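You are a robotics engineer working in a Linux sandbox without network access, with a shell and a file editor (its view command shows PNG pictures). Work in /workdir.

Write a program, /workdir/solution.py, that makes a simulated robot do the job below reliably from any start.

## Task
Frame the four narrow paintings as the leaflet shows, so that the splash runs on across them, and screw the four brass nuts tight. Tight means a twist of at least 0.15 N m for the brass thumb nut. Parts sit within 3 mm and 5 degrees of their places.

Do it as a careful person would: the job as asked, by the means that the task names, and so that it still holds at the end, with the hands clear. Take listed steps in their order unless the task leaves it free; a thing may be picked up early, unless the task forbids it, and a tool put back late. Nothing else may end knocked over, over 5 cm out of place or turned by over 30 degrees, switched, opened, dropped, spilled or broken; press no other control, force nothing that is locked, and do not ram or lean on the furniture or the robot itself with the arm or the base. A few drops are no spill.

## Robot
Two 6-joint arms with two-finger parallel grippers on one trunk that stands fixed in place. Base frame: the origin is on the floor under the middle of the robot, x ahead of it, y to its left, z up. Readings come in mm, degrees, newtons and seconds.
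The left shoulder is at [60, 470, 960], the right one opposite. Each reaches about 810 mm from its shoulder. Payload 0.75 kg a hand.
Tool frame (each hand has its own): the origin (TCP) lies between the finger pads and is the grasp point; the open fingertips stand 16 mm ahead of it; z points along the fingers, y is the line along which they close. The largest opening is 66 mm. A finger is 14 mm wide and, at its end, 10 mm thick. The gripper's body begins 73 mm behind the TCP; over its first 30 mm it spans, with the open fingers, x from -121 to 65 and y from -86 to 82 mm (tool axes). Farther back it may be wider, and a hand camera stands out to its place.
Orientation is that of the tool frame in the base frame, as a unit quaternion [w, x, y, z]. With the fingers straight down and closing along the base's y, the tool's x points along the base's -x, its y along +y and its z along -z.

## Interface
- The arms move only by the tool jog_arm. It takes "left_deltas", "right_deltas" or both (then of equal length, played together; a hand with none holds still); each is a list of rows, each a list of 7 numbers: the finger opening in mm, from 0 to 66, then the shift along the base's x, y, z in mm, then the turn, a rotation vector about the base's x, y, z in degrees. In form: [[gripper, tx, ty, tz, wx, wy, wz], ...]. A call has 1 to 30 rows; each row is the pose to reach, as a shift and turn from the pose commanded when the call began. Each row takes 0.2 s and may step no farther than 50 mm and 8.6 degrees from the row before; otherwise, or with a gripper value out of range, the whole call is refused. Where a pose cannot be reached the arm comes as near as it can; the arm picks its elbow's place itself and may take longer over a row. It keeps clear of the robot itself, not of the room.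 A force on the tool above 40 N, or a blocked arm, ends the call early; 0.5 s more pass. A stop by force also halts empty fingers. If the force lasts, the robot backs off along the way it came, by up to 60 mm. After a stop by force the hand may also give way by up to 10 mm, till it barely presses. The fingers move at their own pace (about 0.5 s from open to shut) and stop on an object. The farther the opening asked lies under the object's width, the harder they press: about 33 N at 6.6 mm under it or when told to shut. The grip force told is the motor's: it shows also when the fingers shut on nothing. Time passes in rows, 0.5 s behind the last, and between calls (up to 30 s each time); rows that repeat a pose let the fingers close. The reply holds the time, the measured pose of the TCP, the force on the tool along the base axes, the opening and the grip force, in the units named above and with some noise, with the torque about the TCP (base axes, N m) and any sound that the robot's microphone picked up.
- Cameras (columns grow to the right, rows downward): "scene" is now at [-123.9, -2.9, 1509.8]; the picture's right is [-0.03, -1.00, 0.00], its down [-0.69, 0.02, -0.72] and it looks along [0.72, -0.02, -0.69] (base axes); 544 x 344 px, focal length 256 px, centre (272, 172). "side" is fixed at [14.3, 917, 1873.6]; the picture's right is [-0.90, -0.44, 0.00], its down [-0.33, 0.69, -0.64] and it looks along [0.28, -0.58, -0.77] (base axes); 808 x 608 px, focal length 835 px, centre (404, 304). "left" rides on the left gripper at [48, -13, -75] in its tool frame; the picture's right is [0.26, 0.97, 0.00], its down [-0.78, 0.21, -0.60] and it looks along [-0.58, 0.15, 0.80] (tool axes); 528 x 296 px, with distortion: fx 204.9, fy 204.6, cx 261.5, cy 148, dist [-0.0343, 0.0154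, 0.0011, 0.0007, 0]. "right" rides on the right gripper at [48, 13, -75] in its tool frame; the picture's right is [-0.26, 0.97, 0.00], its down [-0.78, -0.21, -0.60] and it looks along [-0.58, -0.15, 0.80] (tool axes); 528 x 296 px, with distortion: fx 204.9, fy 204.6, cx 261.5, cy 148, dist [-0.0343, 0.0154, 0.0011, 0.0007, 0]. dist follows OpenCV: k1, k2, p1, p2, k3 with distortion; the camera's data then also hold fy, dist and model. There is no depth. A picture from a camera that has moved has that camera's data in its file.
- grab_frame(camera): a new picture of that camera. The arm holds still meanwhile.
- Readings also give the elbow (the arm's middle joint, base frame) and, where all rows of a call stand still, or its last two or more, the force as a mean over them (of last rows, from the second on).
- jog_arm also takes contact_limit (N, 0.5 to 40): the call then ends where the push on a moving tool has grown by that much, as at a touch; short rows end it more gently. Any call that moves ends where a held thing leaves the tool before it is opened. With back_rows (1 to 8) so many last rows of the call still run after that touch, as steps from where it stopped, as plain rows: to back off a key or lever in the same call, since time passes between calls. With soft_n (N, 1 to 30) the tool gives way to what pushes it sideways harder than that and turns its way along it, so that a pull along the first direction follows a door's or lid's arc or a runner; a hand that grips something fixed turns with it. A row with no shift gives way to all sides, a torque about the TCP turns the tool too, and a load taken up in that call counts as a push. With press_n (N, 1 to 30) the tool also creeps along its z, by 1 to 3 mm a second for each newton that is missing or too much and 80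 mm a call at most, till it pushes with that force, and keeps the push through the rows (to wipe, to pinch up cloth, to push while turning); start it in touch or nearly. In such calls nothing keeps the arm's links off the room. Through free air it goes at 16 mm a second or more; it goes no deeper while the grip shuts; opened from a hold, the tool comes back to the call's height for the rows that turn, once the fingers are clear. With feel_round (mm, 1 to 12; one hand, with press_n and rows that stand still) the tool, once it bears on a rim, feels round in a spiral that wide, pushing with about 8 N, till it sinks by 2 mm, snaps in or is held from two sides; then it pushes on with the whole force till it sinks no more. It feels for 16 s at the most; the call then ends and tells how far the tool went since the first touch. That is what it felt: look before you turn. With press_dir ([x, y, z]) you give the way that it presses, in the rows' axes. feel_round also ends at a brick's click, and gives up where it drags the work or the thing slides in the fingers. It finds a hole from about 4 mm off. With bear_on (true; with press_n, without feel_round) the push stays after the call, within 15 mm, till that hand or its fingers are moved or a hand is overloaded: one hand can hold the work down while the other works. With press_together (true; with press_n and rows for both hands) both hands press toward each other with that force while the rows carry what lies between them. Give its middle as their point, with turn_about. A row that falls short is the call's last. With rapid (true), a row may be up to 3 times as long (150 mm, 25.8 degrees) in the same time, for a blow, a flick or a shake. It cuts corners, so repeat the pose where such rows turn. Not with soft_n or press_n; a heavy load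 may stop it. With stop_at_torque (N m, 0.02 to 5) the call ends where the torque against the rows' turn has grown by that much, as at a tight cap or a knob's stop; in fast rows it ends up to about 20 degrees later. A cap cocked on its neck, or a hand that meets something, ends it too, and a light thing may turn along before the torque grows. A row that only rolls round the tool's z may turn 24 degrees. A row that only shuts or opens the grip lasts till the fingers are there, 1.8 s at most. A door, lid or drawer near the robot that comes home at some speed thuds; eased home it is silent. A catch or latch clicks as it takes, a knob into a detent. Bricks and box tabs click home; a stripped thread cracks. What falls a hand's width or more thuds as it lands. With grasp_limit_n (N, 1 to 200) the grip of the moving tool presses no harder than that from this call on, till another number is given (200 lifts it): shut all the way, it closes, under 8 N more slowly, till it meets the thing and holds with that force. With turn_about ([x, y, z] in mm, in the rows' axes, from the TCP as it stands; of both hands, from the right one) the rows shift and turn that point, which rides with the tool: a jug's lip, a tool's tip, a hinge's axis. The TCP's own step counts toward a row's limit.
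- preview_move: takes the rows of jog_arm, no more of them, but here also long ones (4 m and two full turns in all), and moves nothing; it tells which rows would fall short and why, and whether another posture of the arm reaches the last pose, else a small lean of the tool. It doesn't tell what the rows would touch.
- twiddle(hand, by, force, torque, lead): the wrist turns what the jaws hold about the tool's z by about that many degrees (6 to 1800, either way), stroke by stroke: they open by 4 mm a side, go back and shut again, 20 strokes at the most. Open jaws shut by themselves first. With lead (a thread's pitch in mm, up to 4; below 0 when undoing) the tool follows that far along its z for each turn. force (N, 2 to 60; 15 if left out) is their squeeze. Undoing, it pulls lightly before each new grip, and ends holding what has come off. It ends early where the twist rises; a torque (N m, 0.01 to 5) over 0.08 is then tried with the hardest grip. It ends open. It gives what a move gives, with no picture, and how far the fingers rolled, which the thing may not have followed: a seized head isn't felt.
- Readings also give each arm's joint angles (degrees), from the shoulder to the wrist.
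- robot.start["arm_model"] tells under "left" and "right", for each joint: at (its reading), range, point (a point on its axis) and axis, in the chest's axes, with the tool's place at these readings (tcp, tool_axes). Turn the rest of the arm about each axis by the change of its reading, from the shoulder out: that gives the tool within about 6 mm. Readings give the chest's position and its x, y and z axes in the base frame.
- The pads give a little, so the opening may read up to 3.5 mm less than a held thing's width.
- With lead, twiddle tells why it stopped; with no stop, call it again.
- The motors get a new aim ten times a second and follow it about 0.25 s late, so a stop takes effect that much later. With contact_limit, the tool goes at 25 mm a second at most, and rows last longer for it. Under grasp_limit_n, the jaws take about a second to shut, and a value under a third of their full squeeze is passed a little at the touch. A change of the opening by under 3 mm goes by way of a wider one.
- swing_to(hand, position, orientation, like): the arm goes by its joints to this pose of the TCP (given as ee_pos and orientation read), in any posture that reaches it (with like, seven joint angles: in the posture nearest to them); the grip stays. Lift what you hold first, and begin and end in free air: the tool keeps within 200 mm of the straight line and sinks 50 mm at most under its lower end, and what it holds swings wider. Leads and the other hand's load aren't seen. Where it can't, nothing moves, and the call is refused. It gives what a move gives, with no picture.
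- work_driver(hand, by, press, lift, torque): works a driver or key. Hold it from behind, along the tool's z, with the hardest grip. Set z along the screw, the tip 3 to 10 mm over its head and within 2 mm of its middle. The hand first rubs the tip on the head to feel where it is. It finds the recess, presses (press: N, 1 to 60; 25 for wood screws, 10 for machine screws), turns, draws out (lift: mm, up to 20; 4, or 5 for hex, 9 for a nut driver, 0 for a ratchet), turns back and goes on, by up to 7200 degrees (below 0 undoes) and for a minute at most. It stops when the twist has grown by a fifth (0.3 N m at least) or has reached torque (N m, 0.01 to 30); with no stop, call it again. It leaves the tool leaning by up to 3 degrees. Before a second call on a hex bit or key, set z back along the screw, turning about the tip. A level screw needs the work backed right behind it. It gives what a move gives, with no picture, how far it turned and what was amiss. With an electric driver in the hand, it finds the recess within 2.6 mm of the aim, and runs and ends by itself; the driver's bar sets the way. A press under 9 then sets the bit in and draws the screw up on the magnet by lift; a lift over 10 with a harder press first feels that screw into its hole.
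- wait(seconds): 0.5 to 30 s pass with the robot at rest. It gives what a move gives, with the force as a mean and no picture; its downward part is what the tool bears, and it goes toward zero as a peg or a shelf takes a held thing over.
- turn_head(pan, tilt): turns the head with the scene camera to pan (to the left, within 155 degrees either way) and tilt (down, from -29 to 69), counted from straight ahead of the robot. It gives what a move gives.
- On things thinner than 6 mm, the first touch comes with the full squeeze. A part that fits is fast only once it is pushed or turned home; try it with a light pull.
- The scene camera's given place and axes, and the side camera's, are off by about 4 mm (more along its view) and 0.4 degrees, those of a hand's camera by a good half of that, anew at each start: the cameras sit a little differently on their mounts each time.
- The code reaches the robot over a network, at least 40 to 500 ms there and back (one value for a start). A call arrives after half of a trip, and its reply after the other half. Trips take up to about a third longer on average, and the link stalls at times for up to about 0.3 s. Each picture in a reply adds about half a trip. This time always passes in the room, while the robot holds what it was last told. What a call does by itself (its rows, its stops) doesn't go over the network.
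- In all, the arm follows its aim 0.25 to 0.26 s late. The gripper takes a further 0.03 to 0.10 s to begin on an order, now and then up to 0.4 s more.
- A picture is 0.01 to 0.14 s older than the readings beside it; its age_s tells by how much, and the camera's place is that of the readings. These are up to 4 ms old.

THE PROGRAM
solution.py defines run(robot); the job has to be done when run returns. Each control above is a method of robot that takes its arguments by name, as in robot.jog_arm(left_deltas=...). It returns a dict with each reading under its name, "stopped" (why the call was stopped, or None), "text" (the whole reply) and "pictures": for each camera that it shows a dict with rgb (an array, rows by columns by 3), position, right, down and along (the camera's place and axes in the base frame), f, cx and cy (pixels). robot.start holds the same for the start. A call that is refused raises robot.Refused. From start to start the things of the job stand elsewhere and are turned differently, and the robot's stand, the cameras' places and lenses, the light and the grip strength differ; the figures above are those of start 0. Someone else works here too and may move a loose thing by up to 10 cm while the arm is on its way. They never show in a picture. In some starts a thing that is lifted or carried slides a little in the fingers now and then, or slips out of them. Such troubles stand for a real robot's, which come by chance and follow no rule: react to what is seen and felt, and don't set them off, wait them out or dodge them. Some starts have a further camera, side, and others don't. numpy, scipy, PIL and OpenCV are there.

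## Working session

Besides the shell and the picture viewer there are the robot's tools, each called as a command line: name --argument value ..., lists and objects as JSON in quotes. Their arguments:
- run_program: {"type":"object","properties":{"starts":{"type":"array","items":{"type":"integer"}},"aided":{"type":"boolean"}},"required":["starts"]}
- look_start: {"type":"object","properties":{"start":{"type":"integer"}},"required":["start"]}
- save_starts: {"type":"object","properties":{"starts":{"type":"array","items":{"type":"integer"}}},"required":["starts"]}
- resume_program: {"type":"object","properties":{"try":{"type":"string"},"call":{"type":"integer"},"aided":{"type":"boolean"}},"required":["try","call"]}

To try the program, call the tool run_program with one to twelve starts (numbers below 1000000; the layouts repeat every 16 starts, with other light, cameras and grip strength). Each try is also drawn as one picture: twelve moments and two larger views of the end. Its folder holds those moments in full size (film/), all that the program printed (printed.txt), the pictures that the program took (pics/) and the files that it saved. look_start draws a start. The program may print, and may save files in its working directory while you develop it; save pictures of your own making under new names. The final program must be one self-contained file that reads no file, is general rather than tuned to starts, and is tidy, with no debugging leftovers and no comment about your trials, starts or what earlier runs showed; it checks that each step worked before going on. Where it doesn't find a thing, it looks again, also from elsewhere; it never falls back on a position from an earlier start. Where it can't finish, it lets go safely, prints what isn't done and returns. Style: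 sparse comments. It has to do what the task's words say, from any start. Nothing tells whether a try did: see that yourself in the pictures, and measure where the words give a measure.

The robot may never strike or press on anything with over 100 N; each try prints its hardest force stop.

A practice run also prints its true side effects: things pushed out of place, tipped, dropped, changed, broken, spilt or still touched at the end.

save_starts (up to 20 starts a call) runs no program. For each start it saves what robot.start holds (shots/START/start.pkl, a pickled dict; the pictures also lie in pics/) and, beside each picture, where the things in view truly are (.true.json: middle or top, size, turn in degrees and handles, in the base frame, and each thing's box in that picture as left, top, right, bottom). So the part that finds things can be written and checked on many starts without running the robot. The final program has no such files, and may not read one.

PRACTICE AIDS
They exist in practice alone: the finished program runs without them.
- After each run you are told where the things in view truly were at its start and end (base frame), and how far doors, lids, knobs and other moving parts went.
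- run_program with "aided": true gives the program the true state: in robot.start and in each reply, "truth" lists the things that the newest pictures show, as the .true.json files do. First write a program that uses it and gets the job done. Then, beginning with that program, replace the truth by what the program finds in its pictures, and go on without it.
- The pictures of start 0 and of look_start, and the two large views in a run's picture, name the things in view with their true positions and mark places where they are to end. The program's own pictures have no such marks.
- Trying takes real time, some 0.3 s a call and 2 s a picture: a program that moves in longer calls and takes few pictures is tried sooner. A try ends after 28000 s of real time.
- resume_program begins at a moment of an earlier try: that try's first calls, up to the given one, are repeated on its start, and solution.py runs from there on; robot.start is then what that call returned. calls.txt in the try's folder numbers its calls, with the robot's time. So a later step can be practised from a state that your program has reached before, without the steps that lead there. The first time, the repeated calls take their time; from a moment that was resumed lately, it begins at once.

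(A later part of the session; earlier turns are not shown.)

```bash
cd /workdir; cat dev/src/60_job.py
```

```text
# ---------------------------------------------------------------- the job

STUD_TIP, NUT_ON_STUD, FIRST_TURN, STROKE = 9, 6, 32, 326
ASIDE = [(0, 0), (0, 0), (2, 0), (-2, 0), (0, 2), (0, -2)]
NUT_GRASP = flat(0, 0, 5 + 15.7) @ DOWN


@dataclass
class Joint:
    """How a part goes onto its pegs, block or studs."""
    entry: float  # how far above its seat it first meets them
    reach: float  # from its middle to where it meets them
    lead: float  # how much lower the near end goes in
    home: float  # how far above its seat it may be let go
    slack: float  # and how much more where it sticks

    @property
    def ends(self):
        return np.array([(-self.reach, 0, 0), (self.reach, 0, 0)])

    def lifted(self, heights):
        """The part's pose in its seat with its ends at these heights."""
        return pose((0, 0, np.mean(heights)), (0, np.degrees((heights[0] - heights[1]) / (2 * self.reach)), 0))

    @property
    def perches(self):
        return [self.lifted(self.entry * np.array(ends)) for ends in ((1, 1), (1, 0), (0, 1))]


JOINTS = {'block': Joint(11, 40, 0, 2.5, 1.5), 'painting': Joint(12, 65, 0, 3, 1.5),
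          'long rail': Joint(33, 144.5, 11, 3, 5), 'short rail': Joint(21, 97, 11, 3, 5)}


class Job:
    def __init__(self, robot):
        self.robot = robot
        self.mishaps = (Trouble, robot.Refused, ValueError)
        self.arms = [Arm(robot, side) for side in ('left', 'right')]
        self.board = flat(450, 0, MAT_TOP)
        self.bench = Bench(self.board)
        self.parts = []
        self.tints = {}
        self.move = None
        self.setbacks = 0

    # ------------------------------------------------------------ looking

    def sorted_colours(self, view, camera):
        seen = view.mat_tint(self.bench.ground(self.bench.mat))
        self.tints[camera] = max(self.tints.get(camera, (1, (0.14, 0.17))), seen, key=lambda t: t[0])
        view.sort_colours(self.tints[camera][1], self.bench.ground(self.bench.area))
        return view

    def look(self, arm, margin=4):
        return self.sorted_colours(arm.look(margin), arm.side)

    def overview(self):
        for arm in self.arms:
            self.park(arm)
        return self.sorted_colours(View(self.robot.grab_frame(camera='scene')['pictures']['scene']), 'scene')

    def find_frame(self, view):
        """Finds the board, with all that is mounted on it, anywhere in the head's picture."""
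        if any('rail' in part.kind and part.state == 'mounted' for part in self.parts):
            view.colours['dark'] = np.maximum(view.colours['dark'], view.colours['rail'])
        places = grid(np.arange(300, 620, 15), span(300, 15), [MAT_TOP], np.arange(-90, 90, 10))
        best = places[rate(view, 'board', places, 18).argmax()]
        place, score = climb(functools.partial(rate, view, 'board', margin=7), best, [(6, 4), (3, 2), (1.5, 1)])
        found = best_fit(self.fit_frame(view, flat(*place) @ pose((x, 0, 0)), 5, (2, 2)) for x in (0, -7, -14, 7))
        note('frame', place.round(), '%.2f' % score, found.pose[:3, 3].round(), 'm%.2f' % found.match)
        if score < 0.3 or found.match < 0.4:
            raise Trouble('the backboard was not found')
        self.shift_board(found.pose)

    def calibrate(self, arm):
        calibration, count, arm.error = Calibration(arm, self.board), 0, np.zeros(len(DOUBT))
        arm.move(flat(400, 430 * arm.sign, 900, -60 * arm.sign) @ DOWN)
        calibration.add_fingers(self.look(arm, margin=None))
        for yaw, lean, distance in SIGHTINGS:
            target = apply(self.board, (0, 40 * arm.sign, 0))
            T = sighting(arm, target, yaw * arm.sign, (lean[0] * arm.sign, lean[1]), distance)
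            if arm.reaches(T):
                arm.move(T)
                count += calibration.add_board(self.look(arm), first=not count)
        if count < 4 or calibration.spread > 2:
            raise Trouble(f'the {arm.side} arm could not be calibrated')
        arm.move(arm.rest)

    def prepare(self):
        """Finds the board, calibrates both arms against it and finds the parts."""
        for arm in self.arms:
            arm.swing(arm.rest)
        for pan, tilt in ((0, 50), (12, 46), (-12, 54), (0, 42)):
            self.robot.turn_head(pan=pan, tilt=tilt)
            try:
                self.find_frame(self.overview())
                self.bench = Bench(self.board)
                for arm in self.arms:
                    self.calibrate(arm)
                return self.survey()
            except self.mishaps as trouble:
                note('TROUBLE', trouble)
                reason = trouble
        raise reason

    def survey(self):
        views = self.wide_views(self.board[:3, 3])
        first = next(views)
        self.parts = self.bench.detect([first] if first.far else [first, *views], self.board)

    def others(self, part):
        return [other for other in self.parts if other is not part and other.state != 'lost']

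    def solids(self, part):
        return [(BOARD, self.board)] + [(other.shape, other.pose) for other in self.others(part)]

    def shift_board(self, T):
        T = flat(*T[:2, 3], MAT_TOP, yaw_of(T))
        for part in self.parts:
            if part.state in ('staged', 'mounted'):
                part.pose = T @ inv(self.board) @ part.pose
        self.board = T

    def fit_frame(self, view, guess, doubt, radii=(6, 4, 2, 2)):
        members = [(BOARD, np.eye(4))] + [(p.on_board, inv(self.board) @ p.pose) for p in self.parts if p.state == 'mounted']
        hiding = [(p.shape, p.pose) for p in self.others(None) if p.state != 'mounted']
        return fit(view, members, guess, [doubt, doubt, 1, 0.25, 0.25, 0.3 * doubt], radii, hiding)

    def track_board(self, view):
        """Fits the board with all that is mounted on it; gives its pose as this view has it."""
        for reach, turn in ((6, 2), (18, 4)):
            offsets = sorted(grid(span(reach, 6), span(reach, 6), span(turn, turn)), key=np.linalg.norm)
            found = best_fit(self.fit_frame(view, self.board @ flat(x, y, 0, yaw), 2) for x, y, yaw in offsets)
            if found.match > 0.8 and found.ends > 0.65:
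                break
        if found.match < 0.7 or found.merit < 0.65:
            raise FrameMoved('the frame is not where it was')
        self.shift_board(found.pose)
        return found.pose

    def candidates(self, part, view, area):
        """Places that look like the part, leaving out known parts that look alike."""
        outlines = lambda colour: [apply(p.pose, p.shape.corners) for p in self.others(part) if p.shape.colours[0] == colour]
        view = view.without(outlines(part.shape.colours[0]) * (part.panel is None), 1)
        if part.name == 'nut':
            brass, painted = view.colours['brass'], view.without(outlines('canvas'), 1).free < view.free
            view.colours = {'brass': np.where(painted, 0.4 * brass + 0.6 * view.colours['shaded brass'], brass)}
        kinds = [part.name] + ['fallen block'] * (part.name == 'block' and part.state == 'lost')
        offers = [offer for kind in kinds for offer in self.bench.candidates(view, kind, part.panel, area, self.solids(part))]
        afar = lambda T: ramp(np.linalg.norm((T - part.pose)[:2, 3]), 100, 400)
        places = [T for _, T in sorted(offers, key=lambda offer: 0.2 * afar(offer[1]) - offer[0])]
        return [T for n, T in enumerate(places) if all(np.linalg.norm((T - U)[:2, 3]) > 8 for U in places[:n])]

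    def locate(self, part, view):
        """Finds the part in a hand's picture, near where it was thought to be."""
        if part.state == 'staged' and part.name != 'nut' and self.confirm(part, view, least=0.8):
            return True
        for radius in (25, 120):
            for T in self.candidates(part, view, part.pose[:2, 3] + [[-radius], [radius]])[:3]:
                if self.confirm(part, view, self.bench.lies(view, part.name, T, self.solids(part))):
                    return True
        return False

    def is_other(self, part, view, found):
        """Whether the fit has caught a known part of the same kind, another panel, or something of another colour."""
        shape, nut = SHAPES[found.kind], part.name == 'nut'
        core = apply(found.pose, grid(np.linspace(-0.4, 0.4, 17) * shape.length, [0], [shape.height / 2]))
        for other in self.others(part):
            within = lambda points: np.mean(distance_to(other.shape.boxes, apply(inv(other.pose), points)) < 2 + 9 * nut)
            stacked = other.state != 'mounted' and part.panel is None and within(core - (0, 0, shape.height)) > 0.7
            if other.name == part.name and (within(core) > 0.4 or stacked):
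                return True
        if part.panel is not None:
            return panel_misfit(view, found.pose).argmin() != 2 * part.panel
        if nut:
            shaded = view.read(view.colours['shaded brass'], view.project(core[8] + grid(*[span(6, 3)] * 3)))
            return plan_distance('board', self.board, core[8:9])[0] < -25 and shaded.mean() < 0.15
        top = core + shape.height / 2 * found.pose[:3, 2]
        seen = view.sees(top)
        return view.read(view.colours[shape.colours[0]], view.project(top)) @ seen < 0.5 * (seen.sum() + 1)

    def confirm(self, part, view, guesses=None, least=0.6):
        """Fits the part's edges, starting from each guess (kind, pose); tells whether it is there."""
        solids, nut = self.solids(part), part.name == 'nut'
        guesses = guesses or (self.bench.lies(view, 'nut', levelled(part.pose), solids) if nut else [(part.kind, part.pose)])
        rivals = [guess for guess in guesses if guess[0] != part.kind]
        found = self.bench.best_lie(view, [guess for guess in guesses if guess[0] == part.kind] or guesses, solids)
        hollow = hollowness(view, found.pose @ pose((0, 0, 16))) if found.kind == 'nut' else 0
        note('first', found.kind, 'm%.2f e%.2f h%.2f' % (found.match, found.ends, hollow))
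        if rivals and (found.match < least or part.state != 'loose' and (found.merit < 0.9 or hollow > 0.2)):
            rival = self.bench.best_lie(view, rivals, solids)
            note('rival', rival.kind, 'm%.2f e%.2f' % (rival.match, rival.ends))
            if rival.merit > found.merit + 0.09 and (rival.merit > 0.8 or found.match < least):
                found = rival
        middle = apply(found.pose, [(0, 0, SHAPES[found.kind].height / 2)])
        note('seen', found.kind, middle[0].round(), 'y%.0f t%.0f m%.2f e%.2f' % (yaw_of(found.pose), tilt_of(found.pose), found.match, found.ends))
        if found.match < least or found.ends < 0.5 or found.seen < 30 or self.is_other(part, view, found):
            return False
        if part.name in HOLES:
            self.tell_way_up(part, view, found)
        part.kind, part.pose = found.kind, found.pose
        if nut:
            part.pose = flat(*middle[0] - (0, 0, part.shape.height / 2), yaw_of(found.pose))
            if (edge := self.edge_under(part)) and abs(rise := edge - 2.5 - part.pose[2, 3]) < 10:
                part.pose = moved(part.pose, rise * (view.eye - middle[0]) / (view.eye - middle[0])[2])
        return True

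    def tell_way_up(self, part, view, found):
        """Corrects the fit of a block or nut by whether the face that shows has the underside's holes."""
        T, height = found.pose @ SHAPES[found.kind].upright, SHAPES[part.name].height
        facing = T[:3, 2] @ unit(view.eye - T[:3, 3])
        spots = [T @ pose((x, 0, height * (facing > 0))) for x in HOLES[part.name]]
        hollows = [hollowness(view, spot) for spot in spots if abs(facing) > 0.25 and view.sees(spot[:3, 3])]
        note('face %.2f' % facing, np.round(hollows, 2))
        if hollows and (min(hollows) > 0.28 or min(hollows) < 0.16 and abs(facing) > 0.5):
            reverse = (min(hollows) > 0.28) == (facing > 0)
        else:
            reverse = T[:3, 2] @ (part.pose @ part.shape.upright)[:3, 2] < -0.5
        if reverse and 'fallen' in found.kind:
            found.pose = found.pose @ flat(0, 0, 0, 180)
        elif reverse:
            found.kind = 'upturned ' + part.name if found.kind == part.name else part.name

    def inspect(self, part, move=None):
        """Looks at the part from close by; it is lost if it is not there."""
        arm = move.arm if move else self.arms[int(part.pose[1, 3] < 0)]
        toward = unit(part.pose[:3, 3] - arm.shoulder) @ part.pose[:3, 0]
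        tool = move.taking if move else levelled(part.pose) @ flat(0, 0, 0, 180 * (toward < 0)) @ DOWN
        arm.grip = 66
        self.travel(arm, lookout(arm, part, tool))
        view = self.look(arm)
        if not self.locate(part, view):
            self.miss(part)
            return False
        for other in self.others(part):
            if other.state == 'loose' and other.name != 'nut' and apart(part.kind, part.pose, other.kind, other.pose) < 30:
                self.confirm(other, view, least=0.75)
        return True

    def wide_views(self, near):
        """Pictures of the bench from the head, unless it is dazzled, then from the hands, beginning near the given point."""
        view = self.overview()
        if np.percentile(view.read(view.smooth, view.project(self.bench.ground(self.bench.mat)))[:, 0], 70) < 228:
            yield view
        targets = apply(self.bench.origin, grid((-40, 130, 290), (-480, -160, 160, 480), [MAT_TOP]))
        for target in sorted(targets, key=lambda target: np.linalg.norm(target - near)):
            arm = self.arms[int(target[1] < 0)]
            arm.grip = 66
            self.travel(arm, sighting(arm, target, 0, (0, 0), 330))
            yield self.look(arm)

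    def miss(self, part):
        part.state = 'lost'
        part.misses += (part.pose[:2, 3],)

    def leads(self, part):
        """Places that look like a lost part from afar and were not tried yet; gold paint may mislead, so it comes last."""
        paintings = [p.pose for p in self.others(part) if p.kind == 'painting' and part.name in ('nut', 'block')]
        painted = lambda T: any(plan_distance('painting', U, T[None, :3, 3])[0] < 8 for U in paintings)
        fresh = lambda T: all(np.linalg.norm(T[:2, 3] - miss) > 20 for miss in part.misses)
        later = []
        for view in self.wide_views(part.pose[:3, 3]):
            view.cover([self.bench.leaflet] * view.far, 0)
            places = self.candidates(part, view, self.bench.area)
            later += [T for T in places if painted(T) and fresh(T)][:2]
            yield from itertools.islice((T for T in places if fresh(T) and not painted(T)), 3)
        yield from filter(fresh, later)

    def search(self, part):
        """Looks for a lost part from close by: where it was last, then wherever something looks like it."""
        last, misses = levelled(part.pose), part.misses
        part.kind, part.pose = part.name, last
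        found = not misses and self.inspect(part)
        part.misses = misses
        for T in () if found else self.leads(part):
< truncated lines 276-451 >
...ure and the board's pose in it."""
        self.travel(move.arm, move.arm.within_reach(move.carried(raised(self.board @ seat, height) @ move.grasp)))
        view = self.look(move.arm)
        self.find_held(move, view)
        return view, self.track_board(view) if plan_distance('board', np.eye(4), seat[None, :3, 3])[0] < 0 else self.board

    def put(self, move):
        """Sets the held part on its seat or stage and lets go; tells whether it lies on its seat."""
        arm, part = move.arm, move.part
        seat = inv(self.board) @ move.goal
        if not move.final:
            goal = self.hover(move, seat, 30)[1] @ seat
            arm.move(raised(goal, 4) @ move.grasp)
            arm.move(raised(goal, -2) @ move.grasp, step=8)
        elif part.kind == 'nut':
            self.hang(move, seat)
            seat = raised(seat, NUT_ON_STUD)
        else:
            self.insert(move, seat)
        part.pose, part.state = self.board @ seat, 'staged'
        if tilt_of(part.pose) > 40:
            part.kind = part.next_kind
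            part.pose = moved(levelled(part.pose), 18 * unit(part.pose[:3, 2] * (1, 1, 0)))
            part.pose[2, 3] = self.bench.height(part.pose[None, :3, 3])[0]
        self.release(arm, move.shove)
        return move.final and (part.kind == 'nut' or self.check_seat(arm, part))

    def insert(self, move, seat):
        """Lowers the held part step by step; where it sticks, the wrist feels about.

        A rail goes in near end first. Till then its far end is skewed off its stud, on which it would jam.
        """
        arm, part, joint = move.arm, move.part, JOINTS[move.part.kind]
        board = self.hover(move, seat, joint.entry + 30)[1]
        tilt, entered, skew = np.array([0, joint.lead]), joint.entry - (5.5 if joint.lead else 3.5), 0

        def at(heights, aside=(0, 0)):
            shift = flat(aside[0], aside[1] + skew / 2, 0, np.degrees(skew / (2 * joint.reach)))
            return board @ seat @ shift @ joint.lifted(heights) @ move.grasp

        def watch():
            """The ends of the part, from their places in the seat."""
            nonlocal board
            view = self.look(arm)
            self.find_held(move, view)
            found = best_fit((self.fit_frame(view, board @ pose((x, y, 0)), 1)
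                              for x, y in ((0, 0), (4, 0), (-4, 0), (0, 4), (0, -4))), 0.75, 0.5)
            board = found.pose if found.match > 0.75 else board
            self.shift_board(board)
            note('>', ' '.join('%.1f' % v for v in np.delete(apply(inv(board @ seat) @ part.pose, joint.ends) - joint.ends, 3)), 'm%.2f' % found.match)
            return apply(inv(board @ seat) @ part.pose, joint.ends) - joint.ends

        for _ in range(3):
            arm.move(at(joint.entry + 4 + tilt))
            if abs(watch()[:, :2]).max() < 3.5:
                break
        heights, stuck, astray = joint.entry + 3 + tilt, 0, False
        if joint.lead:
            skew = 6.5 * np.sign(seat[:3, 1] @ seat[:3, 3])
            arm.move(at(heights))
        arm.settle(at(heights), apply(inv(move.grasp), joint.ends[:1]), 0.7)
        for _ in range(24):
            seeking = heights[0] > entered
            if (skew or astray) and not seeking:
                skew, stuck, goal = 0, 0, np.array([max(heights[0], joint.entry - 14), joint.entry + 3])
                arm.move(at(goal))
            elif stuck:
                high = (heights > heights.max() - 3) | seeking
                start = min(heights[0], joint.entry + 1) + 2.5 + tilt if seeking else heights + 2.5 * high
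                goal, aside = np.minimum(start - 7.5 * high, heights), np.array(ASIDE[stuck - 1]) * seeking
                goal = goal[0] + tilt if seeking else goal
                on_stud = not seeking and heights[1] > entered
                arm.move(at(start, aside))
                arm.feel(at(start, aside), at(goal, aside), 0.5 if on_stud and joint.lead else 2,
                         0 if seeking and joint.lead else min(1, 45 * (1 + stuck * on_stud) / joint.reach))
            else:
                goal = heights[0] - 10 + tilt if seeking else np.minimum(heights, max(heights.max() - 11, -2))
                goal = np.maximum(goal, joint.home - 5)
                arm.move(at(goal), step=4)
            note('w' if stuck else 'd')
            _, across, heights = watch().T
            astray = joint.lead and abs(across[1]) > 6 and heights[1] < entered
            if not astray and heights.max() < joint.home + joint.slack * min(stuck, 1):
                return
            lag = heights - goal
            stuck = stuck + 1 if (lag[0] if seeking else lag.max()) > 3 + (not stuck) else 0
            if stuck > len(ASIDE):
                break
        if joint.lead and heights.min() < entered:
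            move.origin = None
        raise Trouble(f'a {part.kind} does not go in')

    # ------------------------------------------------------------ the nuts

    def hang(self, move, seat):
        """Sets the held nut on its stud and starts the thread. It sinks lower there than beside the stud's middle."""
        arm = move.arm
        at = lambda height, aside=0: raised(goal, height) @ move.grasp @ pose((0, aside, 0))
        height = lambda: (inv(goal) @ arm.tool @ inv(move.grasp))[2, 3]
        for attempt in range(2):
            view, board = self.hover(move, seat, 50 + 5 * attempt)
            stud = find_stud(view, board @ seat)
            goal = board @ seat if stud is None else stud
            note('stud', 'none' if stud is None else gap(board @ seat, goal)[:2].round(1))
            arm.move(at(STUD_TIP + 6, 6))
            arm.move(at(STUD_TIP - 7, 6), step=4)
            rim, ray = height(), view.eye - goal[:3, 3]
            goal = moved(goal, np.clip(rim - STUD_TIP, -4, 4) * ray / ray[2] * (1, 1, 0))
            goal = moved(goal, 2 * unit(ray * (1, 1, 0)) * (0, 0, 0, 1, 0, -1)[(2 * self.setbacks + attempt) % 6])
            arm.move(at(rim + 4, 6), at(rim + 4))
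            arm.settle(at(rim + 3), apply(inv(move.grasp), np.zeros((1, 3))), 0.6)
            arm.move(at(rim - 7), step=4)
            note('rim %.1f down %.1f' % (rim, rim - height()))
            if height() > rim - 2.5:
                arm.move(at(rim + 1.5))
                arm.feel(at(rim + 1.5), at(rim - 7), 2, 0)
                note('felt %.1f' % (rim - height()))
            if self.starts_thread(move):
                return
        raise Trouble('a nut does not go onto its stud')

    def starts_thread(self, move):
        """Turns the held nut a little and tries it with a light pull: if it is fast, it stays with the frame."""
        arm = move.arm
        nut = levelled(arm.tool @ inv(move.grasp))
        way = [nut @ flat(0, 0, -4, -turn) @ inv(nut) @ arm.tool for turn in np.linspace(0, FIRST_TURN, 9)]
        way = way[:1] + list(itertools.takewhile(lambda T: arm.stretch(T) < REACH + 2, way[1:]))
        origin, move.origin = move.origin, None
        arm.follow([np.clip(arm.joints(T), *JOINT_RANGE) for T in way], pressing=True)
        low, before = arm.tool, self.look(arm)
        arm.move(raised(low, 9), step=4)
        note('pull %.1f' % (arm.tool - low)[2, 3])
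        if (arm.tool - low)[2, 3] > 3.5:
            before.cover([apply(nut, move.part.shape.corners)], 8)
            points = apply(nut, grid(span(50, 2), span(50, 2), [-NUT_ON_STUD]))
            if not comes_along(points[plan_distance('board', self.board, points) < 4], before, self.look(arm)):
                move.origin = origin
                return False
        arm.move(low, step=4)
        return True

    def plumb(self, seat):
        """The arm for turning the nut at this seat, and how far it is from reaching it with ease."""
        lack = lambda arm: arm.stretch(self.board @ seat @ NUT_GRASP) - 576
        arm = min(self.arms, key=lack)
        return arm, lack(arm)

    def bring_in_reach(self, seat):
        """Pushes the frame round from the other side till the seat is in reach from straight above."""
        if self.plumb(seat)[1] < 0:
            return
        side = -np.sign(seat[1, 3])
        arm = self.arms[int(side < 0)]
        at = lambda out: self.board @ flat(80, side * (162 + out), 28, -90 * side) @ DOWN
        arm.grip = 4
        self.travel(arm, raised(at(12), 45))
        arm.move(at(12))
        for _ in range(10):
            depth = min(self.plumb(seat)[1] + 2, 7)
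            arm.move(at(-depth - 6), step=4)
            view, guess = self.look(arm), self.board @ flat(0, -0.65 * depth * side, 0, -0.25 * depth * side)
            found = best_fit((self.fit_frame(view, guess @ pose((0, y, 0)), 2) for y in (0, -4, 4, -8, 8)), 0.8, 0)
            self.shift_board(found.pose if found.match > 0.6 else guess)
            note('pushed', self.board[:2, 3].round(), '%.1f lack %.1f' % (yaw_of(self.board), self.plumb(seat)[1]))
            if self.plumb(seat)[1] < -2 or found.match <= 0.6:
                break
        arm.move(at(8), raised(at(8), 40))
        arm.grip = 66
        self.travel(arm, sighting(arm, apply(self.board, (0, 70 * side, 30)), 0, (0, 0), 260))
        self.track_board(self.look(arm))
        if self.plumb(seat)[1] > 8:
            raise Trouble('a stud is out of reach')

    def screw(self, nut, seat):
        """Turns the nut down in long strokes, till a slow turn meets more than the twist that is asked for."""
        arm = self.plumb(seat)[0]
        back = STROKE / 2 * arm.sign
        grasp = NUT_GRASP @ flat(0, 0, 0, arm.sign * (arm.joints(self.board @ seat @ NUT_GRASP)[5] - back))
        arm.grip = 40
        self.travel(arm, raised(self.board @ seat, 45) @ grasp)
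        tool = self.track_board(self.look(arm)) @ seat @ grasp

        def turn(to, step, twist):
            """One stroke; tells whether the twist ended it."""
            arm.roll(back, 23, openings=(29, 0))
            if abs(arm.opening - 20) > 2.5:
                raise Trouble('a nut was not gripped well')
            free = arm.roll(to, step, stop_at_torque=twist)
            nut.turns += abs(arm.q[5] - back) / 360
            return not free

        def spin():
            return any(turn(-back, 20, 0.1) for _ in range(9))

        def test(twist):
            return turn(back - 40 * arm.sign, 2, twist)

        def astride(action, *args):
            arm.move(raised(tool, 20), tool)
            arm.settle(tool, np.zeros((1, 3)), 0.7)
            resisted = action(*args)
            self.release(arm)
            arm.swing(raised(arm.tool, 5))
            arm.grip = 40
            return resisted

        for twist in (0.22, 0.19, 0.17, 0.155):
            if astride(spin) and nut.turns > 4 and astride(test, twist):
                nut.pose = self.board @ seat
                return
        raise Trouble('a nut did not get tight')

    # ------------------------------------------------------------ step by step

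    def recover(self, part, seat):
        """Finds a lost part; one that slipped over its seat may have fallen into it."""
        if np.linalg.norm((part.pose - self.board @ seat)[:2, 3]) < 15 and part.kind == part.name:
            part.pose, part.state = raised(self.board @ seat, NUT_ON_STUD * (part.kind == 'nut')), 'staged'
            rivals = JOINTS[part.kind].perches if part.kind in JOINTS else ()
            seated = self.check_seat(self.arms[int(part.pose[1, 3] < 0)], part, rivals)
            part.state = 'mounted' if seated else 'lost'
        if part.state == 'lost':
            self.search(part)

    def place(self, kind, seat, panel):
        """Brings a part to the seat, unless one is there."""
        parts = [part for part in self.parts if (part.name, part.panel) == (kind, panel)]
        for _ in range(7):
            for part in parts:
                if part.state == 'lost':
                    self.recover(part, seat)
                if part.state == 'mounted' and np.linalg.norm((part.pose - self.board @ seat)[:2, 3]) < 9:
                    return part
            ready = [p for p in parts if p.state == 'staged'] or [p for p in parts if p.state == 'loose']
            if not ready:
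                raise NotFound(f'a {kind} was not found')
            self.fetch(ready, seat)
            if self.move.passed:
                self.pass_over(self.move)
            move = self.move
            if self.put(move):
                move.part.state = 'mounted'
        raise Trouble(f'a {kind} does not stay in its place')

    def mount(self, kind, seat, panel):
        """Does a step. A painting that was mounted before is looked at anew, since it is easily knocked askew."""
        for part in self.parts:
            if part.kind == 'painting' and (part.panel, part.state) == (panel, 'mounted'):
                part.state = 'lost'
        if kind != 'nut':
            return self.place(kind, seat, panel)
        self.bring_in_reach(seat)
        nut = self.place(kind, seat, panel)
        try:
            self.screw(nut, seat)
        except Trouble:
            arm = self.plumb(seat)[0]
            self.release(arm)
            if not self.check_seat(arm, nut):
                nut.state = 'lost'
            raise

    def let_go(self, lay_back):
        move = self.move
        if move and move.origin and lay_back and move.arm.opening > move.part.shape.width - 5:
            state, T = move.origin
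            self.travel(move.arm, move.carried(raised(T, 25) @ move.grasp))
            self.find_held(move, self.look(move.arm))
            tips = apply(move.grasp, hand_points(move.part.shape.width))[:, 2].min()
            move.arm.move(*(raised(T, max(-2, 2 - tips) + height) @ move.grasp for height in (10, 0)), step=6)
            move.part.pose, move.part.state = T, state
        elif move:
            move.part.pose, move.part.state = move.arm.tool @ inv(move.grasp), 'lost'
        for arm in self.arms:
            if np.linalg.norm((arm.tool - arm.rest)[:3, 3]) > 30:
                self.release(arm)
                self.park(arm)
                arm.swing(arm.rest)

    def withdraw(self):
        """Lays a held part back where it was taken, and takes the hands away."""
        for attempt in range(5):
            try:
                return self.let_go(lay_back=attempt < 2)
            except self.mishaps as trouble:
                note('TROUBLE in withdraw', trouble)
                print(f'Setback in letting go: {trouble}.')

    def do(self, step):
        trouble, searches = None, 0
        for self.setbacks in range(10):
            try:
                if isinstance(trouble, FrameMoved):
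                    self.find_frame(self.overview())
                return self.mount(*step)
            except self.mishaps as error:
                note('TROUBLE', error)
                print(f'Setback: {error}.')
                trouble, searches = error, searches + isinstance(error, NotFound)
                self.withdraw()
            if searches == 3:
                break
        raise trouble
```

```bash
cd /workdir; sed -n 268,455p dev/src/60_job.py
```

```text
    def search(self, part):
        """Looks for a lost part from close by: where it was last, then wherever something looks like it."""
        last, misses = levelled(part.pose), part.misses
        part.kind, part.pose = part.name, last
        found = not misses and self.inspect(part)
        part.misses = misses
        for T in () if found else self.leads(part):
            part.kind, part.pose = part.name, T
            note('try', part.kind, T[:3, 3].round())
            if found := self.inspect(part):
                break
            part.pose = last
        if found:
            part.state = 'staged'
            return
        part.misses = ()
        for other in self.others(part):
            if other.state == 'loose' and other.shape.colours[0] == part.shape.colours[0]:
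                self.inspect(other)

    def find_held(self, move, view):
        """Corrects the grasp by what the hand's camera sees of the held part."""
        part, arm = move.part, move.arm
        if arm.opening < part.shape.width - 5:
            raise Trouble(f'a {part.name} slipped from the fingers')
        pinch = pose(apply(move.grasp, (3.6, 0, 10)))
        guess, sigma = arm.tool @ inv(move.grasp) @ pinch, [3, 0.3, 2, 1, 3, 0.5]
        slides = [(0, 0, 0), (-5, 0, 0), (5, 0, 0), (0, -5, 0), (0, 0, 4), (0, 0, -4), (-10, 0, 0), (10, 0, 0),
                  (-17, 0, 0), (17, 0, 0), (0, 0, 10), (0, 0, 16), (0, 0, 22), (10, 0, 10), (25, 0, 6)]
        fits = (fit(view, [(part.shape, inv(pinch))], guess @ pose((x, 0, z), (0, pitch, 0)), sigma, (10, 6, 4, 2, 2))
                for x, z, pitch in slides[:4 if part.name == 'nut' else None])
        found = best_fit(fits, 0.93, 0.85, lambda T: 0.003 * abs(gap(guess, T)) @ (2, 0, 2, 0, 1, 0))
        if found.match > 0.6:
            move.grasp = pinch @ inv(found.pose) @ arm.tool
        part.pose = arm.tool @ inv(move.grasp)

    def check_seat(self, arm, part, rivals=()):
        """Looks whether the part lies in its seat rather than shifted as in one of the rivals, if need be twice."""
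        above = lookout(arm, part, arm.tool)
        for T in (above, arm.within_reach(raised(above @ pose((-25, 0, 0), (0, 0, np.sign(arm.q[5]) * arm.sign * 40)), 25))):
            self.travel(arm, T)
            view, seat = self.look(arm), inv(self.board) @ part.pose
            goal = self.track_board(view) @ seat
            if part.kind == 'nut':
                return find_stud(view, raised(goal, RAIL_TOP - seat[2, 3])) is None
            found, *shifted = (fit(view, [(part.on_board, np.eye(4))], goal @ shift, [1.2, 1.2, 0.8, 0.4, 0.3, 0.6],
                                   others=self.solids(part)) for shift in (np.eye(4), *rivals))
            note('put', gap(goal, found.pose).round(1), 'm%.2f' % found.match, '%.2f' % found.merit, ['%.2f' % f.merit for f in shifted])
            if any(rival.merit > found.merit + 0.03 for rival in shifted):
                return False
            if found.match > 0.78 and np.linalg.norm(gap(goal, found.pose)[:2]) < 3.5:
                return True
        return False

    # ------------------------------------------------------------ moving

    def travel(self, arm, goal):
        """Up, across above everything, and down to the goal."""
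        for other in self.arms:
            if other is not arm and goal is not arm.rest:
                self.park(other)
        top = max(apply(T, shape.corners)[:, 2].max() for shape, T in self.solids(self.move and self.move.part))
        top += 25 * any(part.state == 'lost' and not self.move for part in self.parts)
        height = top + 14 + (self.move.grasp[2, 3] if self.move else 25)
        ends = [raised(T, max(0, height - T[2, 3])) for T in (arm.tool, goal)]
        limit = self.bench.origin[0, 3] + 170
        across = np.linalg.norm((ends[0] - ends[1])[:2, 3]) > 60
        inside = [moved(T, (limit - T[0, 3], 0, 0)) for T in ends if across and T[0, 3] > limit + 30]
        way = [self.move.carried(T) if self.move and across else T for T in (ends[0], *inside, ends[1])]
        stops = [arm.within_reach(T) for T in (ends[0], *way)] + [goal]
        stops = [B for A, B in zip([arm.tool] + stops, stops) if not np.allclose(A, B, atol=1e-3)]
        if stops:
            arm.move(*stops)

    def park(self, arm):
        if np.linalg.norm((arm.tool - arm.rest)[:3, 3]) > 30:
            self.travel(arm, arm.rest)

    def planner(self, part):
        return Planner(self.arms, self.bench, self.board, part, self.solids(part), max(0, self.setbacks - 1))

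    def plan(self, parts, seat, seen=()):
        """The best move of any of the parts, or None; those that were seen from close by are preferred."""
        seat, parts = self.board @ seat, sorted(parts, key=lambda part: part not in seen)
        amiss = [part for part in parts if part.kind != part.name or self.edge_under(part)]
        upright = [self.planner(part) for part in parts if part not in amiss]
        moves = [move for p in upright if (move := p.direct(p.part.pose, seat))]
        if not moves or min(move.cost for move in moves) > 11:
            moves += itertools.islice(filter(None, (p.by_stage(seat, p.stages()) for p in upright)), 1)
        moves = moves or [move for part in amiss if (move := self.planner(part).righting())]
        return min(moves, key=lambda move: move.cost - 2 * (move.part in seen), default=None)

    def edge_under(self, part):
        """The height of the edge on which a nut leans, if any; such a nut has to be set down and taken anew."""
        rim, core = (self.bench.height(apply(part.pose, lathe([(radius, 0)])), self.solids(part)) for radius in (11, 4))
        return rim.max() if part.kind == 'nut' and rim.max() > core.min() + 2 else None

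    def choose(self, parts, seat):
        """Looks at the parts from close by, till the best move is that of a part which was seen so."""
        seen = []
        while not (move := self.plan(parts, seat, seen)) or move.part not in seen:
            if len(seen) == len(parts):
                self.miss(seen[-1])
                raise Trouble(f'no {parts[0].name} can be reached')
            seen.append(move.part if move else next(part for part in parts if part not in seen))
            if not self.inspect(seen[-1], move):
                raise Trouble(f'a {parts[0].name} is not where it was')
        return move

    def fetch(self, parts, seat):
        """Picks up one of the parts."""
        for _ in range(3):
            move = self.choose(parts, seat)
            arm, part, planner = move.arm, move.part, self.planner(move.part)
            openings = [min(66, part.shape.width + extra) for extra in (18, 13, 8, 5)]
            arm.grip = max(openings, key=lambda opening: min(planner.room(move.taking[None], opening)[0], 2.5))
            self.travel(arm, raised(move.taking, 32))
            kind, before = part.kind, part.pose
            if self.confirm(part, self.look(arm)) and part.kind == kind and np.linalg.norm(gap(before, part.pose)[3:]) < 12:
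                break
            parts = [part]
        else:
            part.state = 'lost'
            raise Trouble(f'a {part.name} could not be made out')
        self.grip(move)

    def grip(self, move):
        """Shuts the fingers on the part; after setbacks a shallower grip will do."""
        arm, part = move.arm, move.part
        too_high = lambda: (arm.tool - move.taking)[2, 3] > min(5 + self.setbacks, 7.5)
        arm.move(raised(move.taking, 20), move.taking)
        for lower in (2, 4):
            if (arm.tool - move.taking)[2, 3] > 2.2 and arm.reply[arm.side + '_contact_force'][2] < 12:
                arm.move(raised(move.taking, -lower))
        if too_high():
            part.state = 'lost'
            raise Trouble(f'the fingers do not get round a {part.name}')
        arm.set_grip(0)
        slip = gap(move.taking, arm.tool)
        note('grip %.1f' % arm.opening, slip[:3].round(1))
        if not -4.5 < arm.opening - part.shape.width < 1.5 or too_high():
            part.state = 'lost'
            raise Trouble(f'a {part.name} was not gripped well')
        move.grasp = move.grasp @ pose(slip[:3] * (1, 0, 1), slip[3:] * (0, 1, 0))
        move.origin = (part.state, arm.tool @ inv(move.grasp))
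        part.state, part.turns, part.misses, self.move = 'held', 0, (), move

    def pass_over(self, move):
        """Turns the held part a quarter turn in the air and takes it with the other hand."""
        giver, part, taker = move.arm, move.part, self.arms[move.arm.side == 'left']
        place = meeting(giver)
        middle = raised(place, part.shape.height / 2)
        roll = lambda angle: middle @ pose(turn=(-angle, 0, 0)) @ inv(middle)
        anew = Part(part.next_kind, roll(90) @ place @ part.shape.upright @ inv(SHAPES[part.next_kind].upright))
        onward = Planner(self.arms, self.bench, self.board, anew, self.solids(part), 0).sharing(taker, place).tipping()
        if not onward:
            raise Trouble(f'there is no room to set a {part.name} down')
        self.travel(giver, move.goal @ move.grasp)
        self.find_held(move, self.look(giver))
        giver.move(*(roll(angle) @ move.goal @ move.grasp for angle in range(0, 91, 15)))
        taker.grip = 50
        try:
            taker.move(raised(onward.taking, 45))
            self.grip(onward)
        except Trouble:
            self.release(taker)
            self.move = move
            raise
        onward.part, onward.origin, part.kind = part, ('staged', onward.goal), anew.kind
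        giver.set_grip(50)
        giver.move(giver.tool @ pose((0, 0, -45)), giver.rest)

    def release(self, arm, aside=(0, 0, 0)):
        """Opens the fingers a little and lifts them; going aside first, they push a tipped part over."""
        self.move = None
        arm.set_grip(min(66, max(arm.grip, arm.opening + (3.2 if np.any(aside) else 5))))
        if np.any(aside):
            arm.move(raised(moved(arm.tool, aside), -2), step=6)
        arm.move(arm.within_reach(raised(arm.tool, 21)))
        arm.grip = 66

    def hover(self, move, seat, height):
        """Takes the held part over the seat and looks; gives the picture and the board's pose in it."""
        self.travel(move.arm, move.arm.within_reach(move.carried(raised(self.board @ seat, height) @ move.grasp)))
        view = self.look(move.arm)
        self.find_held(move, view)
        return view, self.track_board(view) if plan_distance('board', np.eye(4), seat[None, :3, 3])[0] < 0 else self.board
```

```bash
cd /workdir; cat dev/src/50_plan.py dev/src/70_run.py
```

```text
# ---------------------------------------------------------------- planning

@dataclass
class Hold:
    """How a part may be held."""
    depth: float  # how deep the fingertips go
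    offsets: tuple  # where along the part, the best place first
    spares: tuple  # places that only serve to set it down elsewhere
    roll: float  # by how much the fingers may be rolled against it
    turns: tuple  # turns of the part that leave it the same


HOLDS = {
    'block': Hold(11, (27, 0, -15), (50,), 12, (0, 180)),
    'painting': Hold(12, (37, 15, -10), (58,), 10, (0,)),
    'long rail': Hold(12, (114,), (80, 45, 10), 15, (0, 180)),
    'short rail': Hold(12, (68,), (40, 10), 15, (0, 180)),
    'nut': Hold(13, (0,), (), 12, range(0, 360, 15)),
    'fallen block': Hold(12, (0, 27, 50), (), 10, (0,)),
    'fallen long rail': Hold(12, (10, 45, 80, 114), (), 10, (0,)),
    'fallen short rail': Hold(12, (10, 40, 68), (), 10, (0,)),
    'fallen nut': Hold(17, (0,), (), 24, (0,)),
    'upturned block': Hold(11, (0, 27, 50), (), 12, (0, 180)),
    'upturned long rail': Hold(12, (10, 45, 80, 114), (), 15, (0, 180)),
    'upturned short rail': Hold(12, (10, 40, 68), (), 15, (0, 180)),
    'upturned nut': Hold(13, (0,), (), 12, range(0, 360, 15)),
}
PITCHES = (0, 10, 20, 28, 35, 42, -10, -20, -28)


def meeting(giver):
    """Where a part goes from hand to hand; its x points to the left hand."""
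    return flat(395, 0, 920, 90 + 30 * giver.sign)


def tilts(part):
    """The turns, with their costs, that take a part past its balance so that it tips onto its next side."""
    if part.kind == part.name:
        return [((0, 0, 0), 0)]
    if part.name == 'nut':
        return [((0, -70, 0), 0), ((0, -58, 0), 12)]
    return [((-47, 0, 0), 0)] * bool(part.shape.width < part.shape.height)


@functools.cache
def grasps(kind):
    """Poses of the tool in the part's frame, their costs, and which of them are spare ones."""
    hold, rows = HOLDS[kind], []
    for yaw, offset, pitch in itertools.product((0, 180)[:1 + (len(hold.turns) == 1)], hold.offsets + hold.spares, PITCHES):
        tip = SHAPES[kind].height - hold.depth + 5 * abs(np.sin(np.radians(pitch)))
        middle = 0 if kind == 'nut' and not pitch else 3.6
        tool = flat(0, 0, tip, yaw) @ DOWN @ pose((offset, 0, 0), (0, -pitch, 0)) @ pose((-middle, 0, -15.7))
        rows.append((tool, abs(offset - hold.offsets[0]) / 30, offset in hold.spares))
    return tuple(map(np.array, zip(*rows)))


def rolled(kind, roll):
    """The pose in which a part ends, in its own frame, when rolled fingers shut on it."""
    if kind == 'fallen nut':
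        middle, rise = SHAPES[kind].height / 2, 0
    else:
        middle = SHAPES[kind].height - HOLDS[kind].depth / 2
        rise = SHAPES[kind].width / 2 * abs(np.sin(np.radians(roll)))
    return pose((0, 0, middle + rise), (roll, 0, 0)) @ pose((0, 0, -middle))


def hand_points(opening, tips=1):
    """Points on the fingers, whose tips count as so thick, and on the gripper's body, in the tool's frame."""
    fingers = [(3.6 + a * (5 + 0.23 * d), side * (opening / 2 + b * max(tips, 1 + 0.41 * d)), 15.7 - d)
               for d in (0, 8, 18, 30, 45, 60) for a in (-1, 1) for b in (0, 1) for side in (-1, 1)]
    body = [(x, side * np.interp(x, (-121, -35, 35, 65, 75), (25, 86, 86, 25, 0)), -73)
            for x in (-121, -78, -35, 0, 35, 50, 65, 75) for side in (-1, 1)]
    return np.array(fingers + body)


@dataclass
class Move:
    """One part to be carried: the grasp, and the part's poses as it is taken and as it is left."""
    part: Part
    arm: Arm
    grasp: np.ndarray
    turn: float
    roll: float
    goal: np.ndarray
    cost: float
    final: bool = False
    passed: bool = False  # whether the other hand takes the part at the goal
    origin: tuple = None  # the part's state and pose before, while it can be laid back

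    @property
    def shove(self):
        """How the opened fingers go to push a tilted part over."""
        return 32 * unit(self.goal[:3, 2] * (1, 1, 0)) * (tilt_of(self.goal) > 40 and self.part.name != 'nut')

    @property
    def taking(self):
        """The tool's pose on the part where that lies now."""
        return self.part.pose @ flat(0, 0, 0, self.turn) @ rolled(self.part.kind, self.roll) @ self.grasp

    def carried(self, T):
        """The tool's pose T, pitched so that a rail's far end may droop without touching anything."""
        if 'rail' not in self.part.kind:
            return T
        far = -self.grasp[0, :3] * np.sign(self.grasp[0, 0])
        pitch = 10 - np.degrees(np.arcsin(T[2, :3] @ far))
        return raised(T @ pose(turn=(0, -pitch, 0)), 0.7 * max(pitch, 0))


def lookout(arm, part, tool):
    """A pose, turned like the tool's, with the hand's camera above the part's near end."""
    T = flat(*part.pose[:3, 3], yaw_of(tool @ DOWN)) @ DOWN
    T = T @ pose((max(part.shape.length / 2 - 15, 25), 0, -part.shape.height))
    leans = (leaning(arm, T, lean) @ pose((0, 0, -105)) for lean in range(0, 31, 5))
    return arm.within_reach(min(leans, key=lambda T: max(arm.stretch(T), REACH - 5)))


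class Planner:
    """Finds the way of one part to its seat: directly, or by a place where it is taken anew."""

    def __init__(self, arms, bench, board, part, solids, whim):
        self.arms, self.bench, self.board, self.part, self.kind = arms, bench, board, part, part.kind
        self.solids = solids
        self.whims = whim * np.random.default_rng(whim).random(len(grasps(self.kind)[0]))

    def room(self, tools, opening, tips=8):
        """The least distance of the hand from anything else, for each of the tool poses."""
        slim, points = ((hand_points(opening, t) @ tools[:, :3, :3].swapaxes(1, 2) + tools[:, None, :3, 3]).reshape(-1, 3)
                        for t in (1, tips))
        body = np.tile(hand_points(opening)[:, 2] < -70, len(tools))
        room = np.minimum(slim[:, 2] - self.bench.height(slim) + np.where(body, -1, 3), self.bench.clearance(slim) - 15)
        for shape, T in self.solids:
            near = np.linalg.norm(points - T[:3, 3], axis=1) < np.hypot(shape.length, shape.width) / 2 + 50
            room[near] = np.minimum(room[near], distance_to(shape.boxes, apply(inv(T), points[near])) - 15 * body[near])
        return room.reshape(len(tools), -1).min(1)

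    def efforts(self, arm, T, taking, screwing=False):
        """For each grasp the least cost of having the part at T, and the turn and roll for that."""
        hold = HOLDS[self.kind]
        rolls = hold.roll * np.array([0, 0.5, -0.5, 1, -1] if taking else [0])
        ways = np.array(list(itertools.product(hold.turns if tilt_of(T) < 40 else (0,), rolls)))
        poses = np.array([T @ flat(0, 0, 0, turn) @ rolled(self.kind, roll) @ grasps(self.kind)[0] for turn, roll in ways])
        pitch, roll = (np.degrees(np.arcsin(np.clip(-poses[..., 2, n], -1, 1))) for n in (0, 1))
        costs = ((1.5 if self.kind == 'nut' else 0.5) * ((pitch / 20) ** 2 + (pitch / 35) ** 8) + abs(roll) / 10
                 + abs(ways[:, 1:]) / 4 + 6 * ramp(arm.stretch(poses), 555, REACH) ** 2 + (arm.joints(poses)[..., 5] / 170) ** 2)
        able = arm.reaches(poses) & (arm.stretch(poses) < REACH - 2) & (pitch > -31) & (pitch < 46) & (poses[..., 2, 2] < 0)
        costs[~able] = np.inf
        if able.any():
            room = self.room(poses[able], SHAPES[self.kind].width + 4)
            wedged = taking and self.room(poses[able], SHAPES[self.kind].width, tips=1) > -1
            costs[able] += np.where(room > 0.5, 2 * ramp(room, 8 if taking else 6, 0), np.where(wedged, 16 - room, np.inf))
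        if screwing:
            costs = np.maximum(costs, np.roll(costs, 2, 0))  # the first turn has to be in reach as well
        return costs.min(0), ways[costs.argmin(0)]

    def carry(self, arm, start, goal, final):
        """The cheapest move from the start's efforts to the goal, or None."""
        tools, costs, spare = grasps(self.kind)
        (taking, ways), (leaving, turns) = start, self.efforts(arm, goal, False, final and self.kind == 'nut')
        costs = np.where(spare & final, np.inf, costs + self.whims + taking + leaving)
        best = costs.argmin()
        if np.isfinite(costs[best]):
            return Move(self.part, arm, tools[best], *ways[best], goal @ flat(0, 0, 0, turns[best, 0]), costs[best], final)

    def direct(self, start, seat):
        moves = [self.carry(arm, self.efforts(arm, start, True), seat, True) for arm in self.arms]
        return min(filter(None, moves), key=lambda move: move.cost, default=None)

    def resting(self, T):
        """T at the height at which the part would lie firmly there, or None."""
        plan = plan_points(self.kind) * (1.6 if self.kind == 'nut' else 1)
        points = apply(T, plan)
        ground, inside = self.bench.height(points), self.bench.inside_mat(points)
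        near, under = np.where(inside > -5, MAT_TOP, ground) * 1.0, np.where(inside > 4, ground, TABLE_TOP) * 1.0
        for shape, X in self.solids:
            for box in shape.boxes:
                outside = distance_to(box[None, :, :2], apply(inv(X), points)[:, :2])
                near[outside < 8] = np.maximum(near[outside < 8], X[2, 3] + box[1, 2])
                under[outside < -2] = np.maximum(under[outside < -2], X[2, 3] + box[1, 2])
        bearing = plan[under > near.max() - 1.5, :2] / (SHAPES[self.kind].length, SHAPES[self.kind].width)
        corners = all((bearing * corner > 0.2).all(1).any() for corner in itertools.product((-1, 1), repeat=2))
        if len(bearing) == len(plan) if self.kind == 'nut' else corners:
            return flat(*T[:2, 3], near.max(), yaw_of(T))

    def stages(self):
        """Places on the board that both arms reach, the nearest first."""
        yaws = {'nut': [0], 'painting': [0, 90, 180, 270]}.get(self.kind, [0, 90])
        places = [self.board @ flat(x, y, 0, yaw) for x, y, yaw in grid(span(75, 15), span(130, 6.5), yaws)]
        return sorted(places, key=lambda T: max(np.linalg.norm((T[:3, 3] - arm.shoulder)[:2]) for arm in self.arms))

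    def by_stage(self, seat, places):
        starts = [(arm, self.efforts(arm, self.part.pose, True)) for arm in self.arms]
        starts = [(arm, start) for arm, start in starts if np.isfinite(start[0]).any()]
        found = []
        for T in itertools.islice(filter(lambda T: T is not None, map(self.resting, places)), 40 * bool(starts)):
            moves = [move for arm, start in starts if (move := self.carry(arm, start, T, False))]
            onward = moves and self.direct(T, seat)
            if onward:
                found.append(min(moves, key=lambda move: move.cost))
                found[-1].cost += onward.cost + 8
            if len(found) == 6:
                break
        return min(found, key=lambda move: move.cost, default=None)

    def is_free(self, T):
        """Whether the part has flat ground at T, with room to tip over."""
        falls = [30 * unit(pose(turn=turn)[:3, 2] * (1, 1, 0)) for turn, _ in tilts(self.part)[:1]]
        points = apply(T, np.vstack([plan_points(self.kind) + shift for shift in (0, *falls)]))
        inside, margin = self.bench.inside_mat(points), 25 if self.part.name == 'nut' else 12
        level = inside.min() > margin - 6 or inside.max() < -margin and points[:, 0].min() > self.bench.mat[0, 0] + 10
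        return (level and self.bench.clearance(points).min() > 50
                and all(distance_to(shape.boxes, apply(inv(X), points)).min() > margin for shape, X in self.solids))

    def tipping(self):
        """The move to a free place, where a fallen or upturned part is tipped onto its next side."""
        middle, moves = pose((0, 0, SHAPES[self.kind].height / 2)), []
        places = self.bench.ground(self.bench.mat + [[30, -90], [-30, 90]], 25)
        for arm in self.arms:
            start = self.efforts(arm, self.part.pose, True)
            handy = sorted(places, key=lambda place: np.linalg.norm(place[:2] - (420, 330 * arm.sign)))[:330]
            free = filter(self.is_free, (flat(*place, yaw) for place in handy for yaw in range(0, 360, 30)))
            for T in itertools.islice(free, 400 * np.isfinite(start[0]).any()):
                nearer = [((0, 0, 0), 40)] * bool(np.linalg.norm((T - self.part.pose)[:2, 3]) > 100)
                for turn, cost in tilts(self.part) + nearer:
                    goal = T @ middle @ pose(turn=turn) @ inv(middle)
                    goal = raised(goal, T[2, 3] - apply(goal, SHAPES[self.kind].corners)[:, 2].min())
                    move = self.carry(arm, start, goal, False)
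                    if move and self.room(raised(moved(move.goal @ move.grasp, move.shove), 2)[None], 30)[0] > 0:
                        move.cost += cost
                        moves.append(move)
                if sum(move.arm is arm and move.cost < 12 for move in moves) > 9:
                    break
        return min(moves, key=lambda move: move.cost, default=None)

    def sharing(self, arm, T):
        """A planner for one arm, which leans outward and has only its own end of a part that is handed over at T."""
        planner, length = copy.copy(self), self.part.shape.length
        barrier = Shape((cuboid(length, 60, -15, 35, -arm.sign * length / 4), None))
        planner.arms, planner.solids = [arm], self.solids + [(barrier, T)]
        planner.whims = np.where(abs(grasps(self.kind)[0][:, 2, 0] + 0.17) < 0.2, 0, np.inf)
        return planner

    def righting(self):
        """The next move of a part that does not lie right; one too wide to be tipped goes from hand to hand."""
        moves = [self.sharing(arm, meeting(arm)).carry(arm, self.efforts(arm, self.part.pose, True), meeting(arm), False)
                 for arm in self.arms if not tilts(self.part)]
        move = min(filter(None, moves), key=lambda move: move.cost, default=None)
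        return replace(move, passed=True) if move else self.tipping()



def run(robot):
    job, left = Job(robot), set(ORDER)
    try:
        job.prepare()
        for number in ORDER:
            left.add(number)
            job.do(STEPS[number])
            left.remove(number)
        print('The paintings are framed and the four nuts are tight.')
    except job.mishaps as trouble:
        kinds = collections.Counter(STEPS[number][0] for number in sorted(left))
        print(f'Stopped: {trouble}. Not done:', ', '.join(f'{count} x {kind}' for kind, count in kinds.items()))
    job.withdraw()
```

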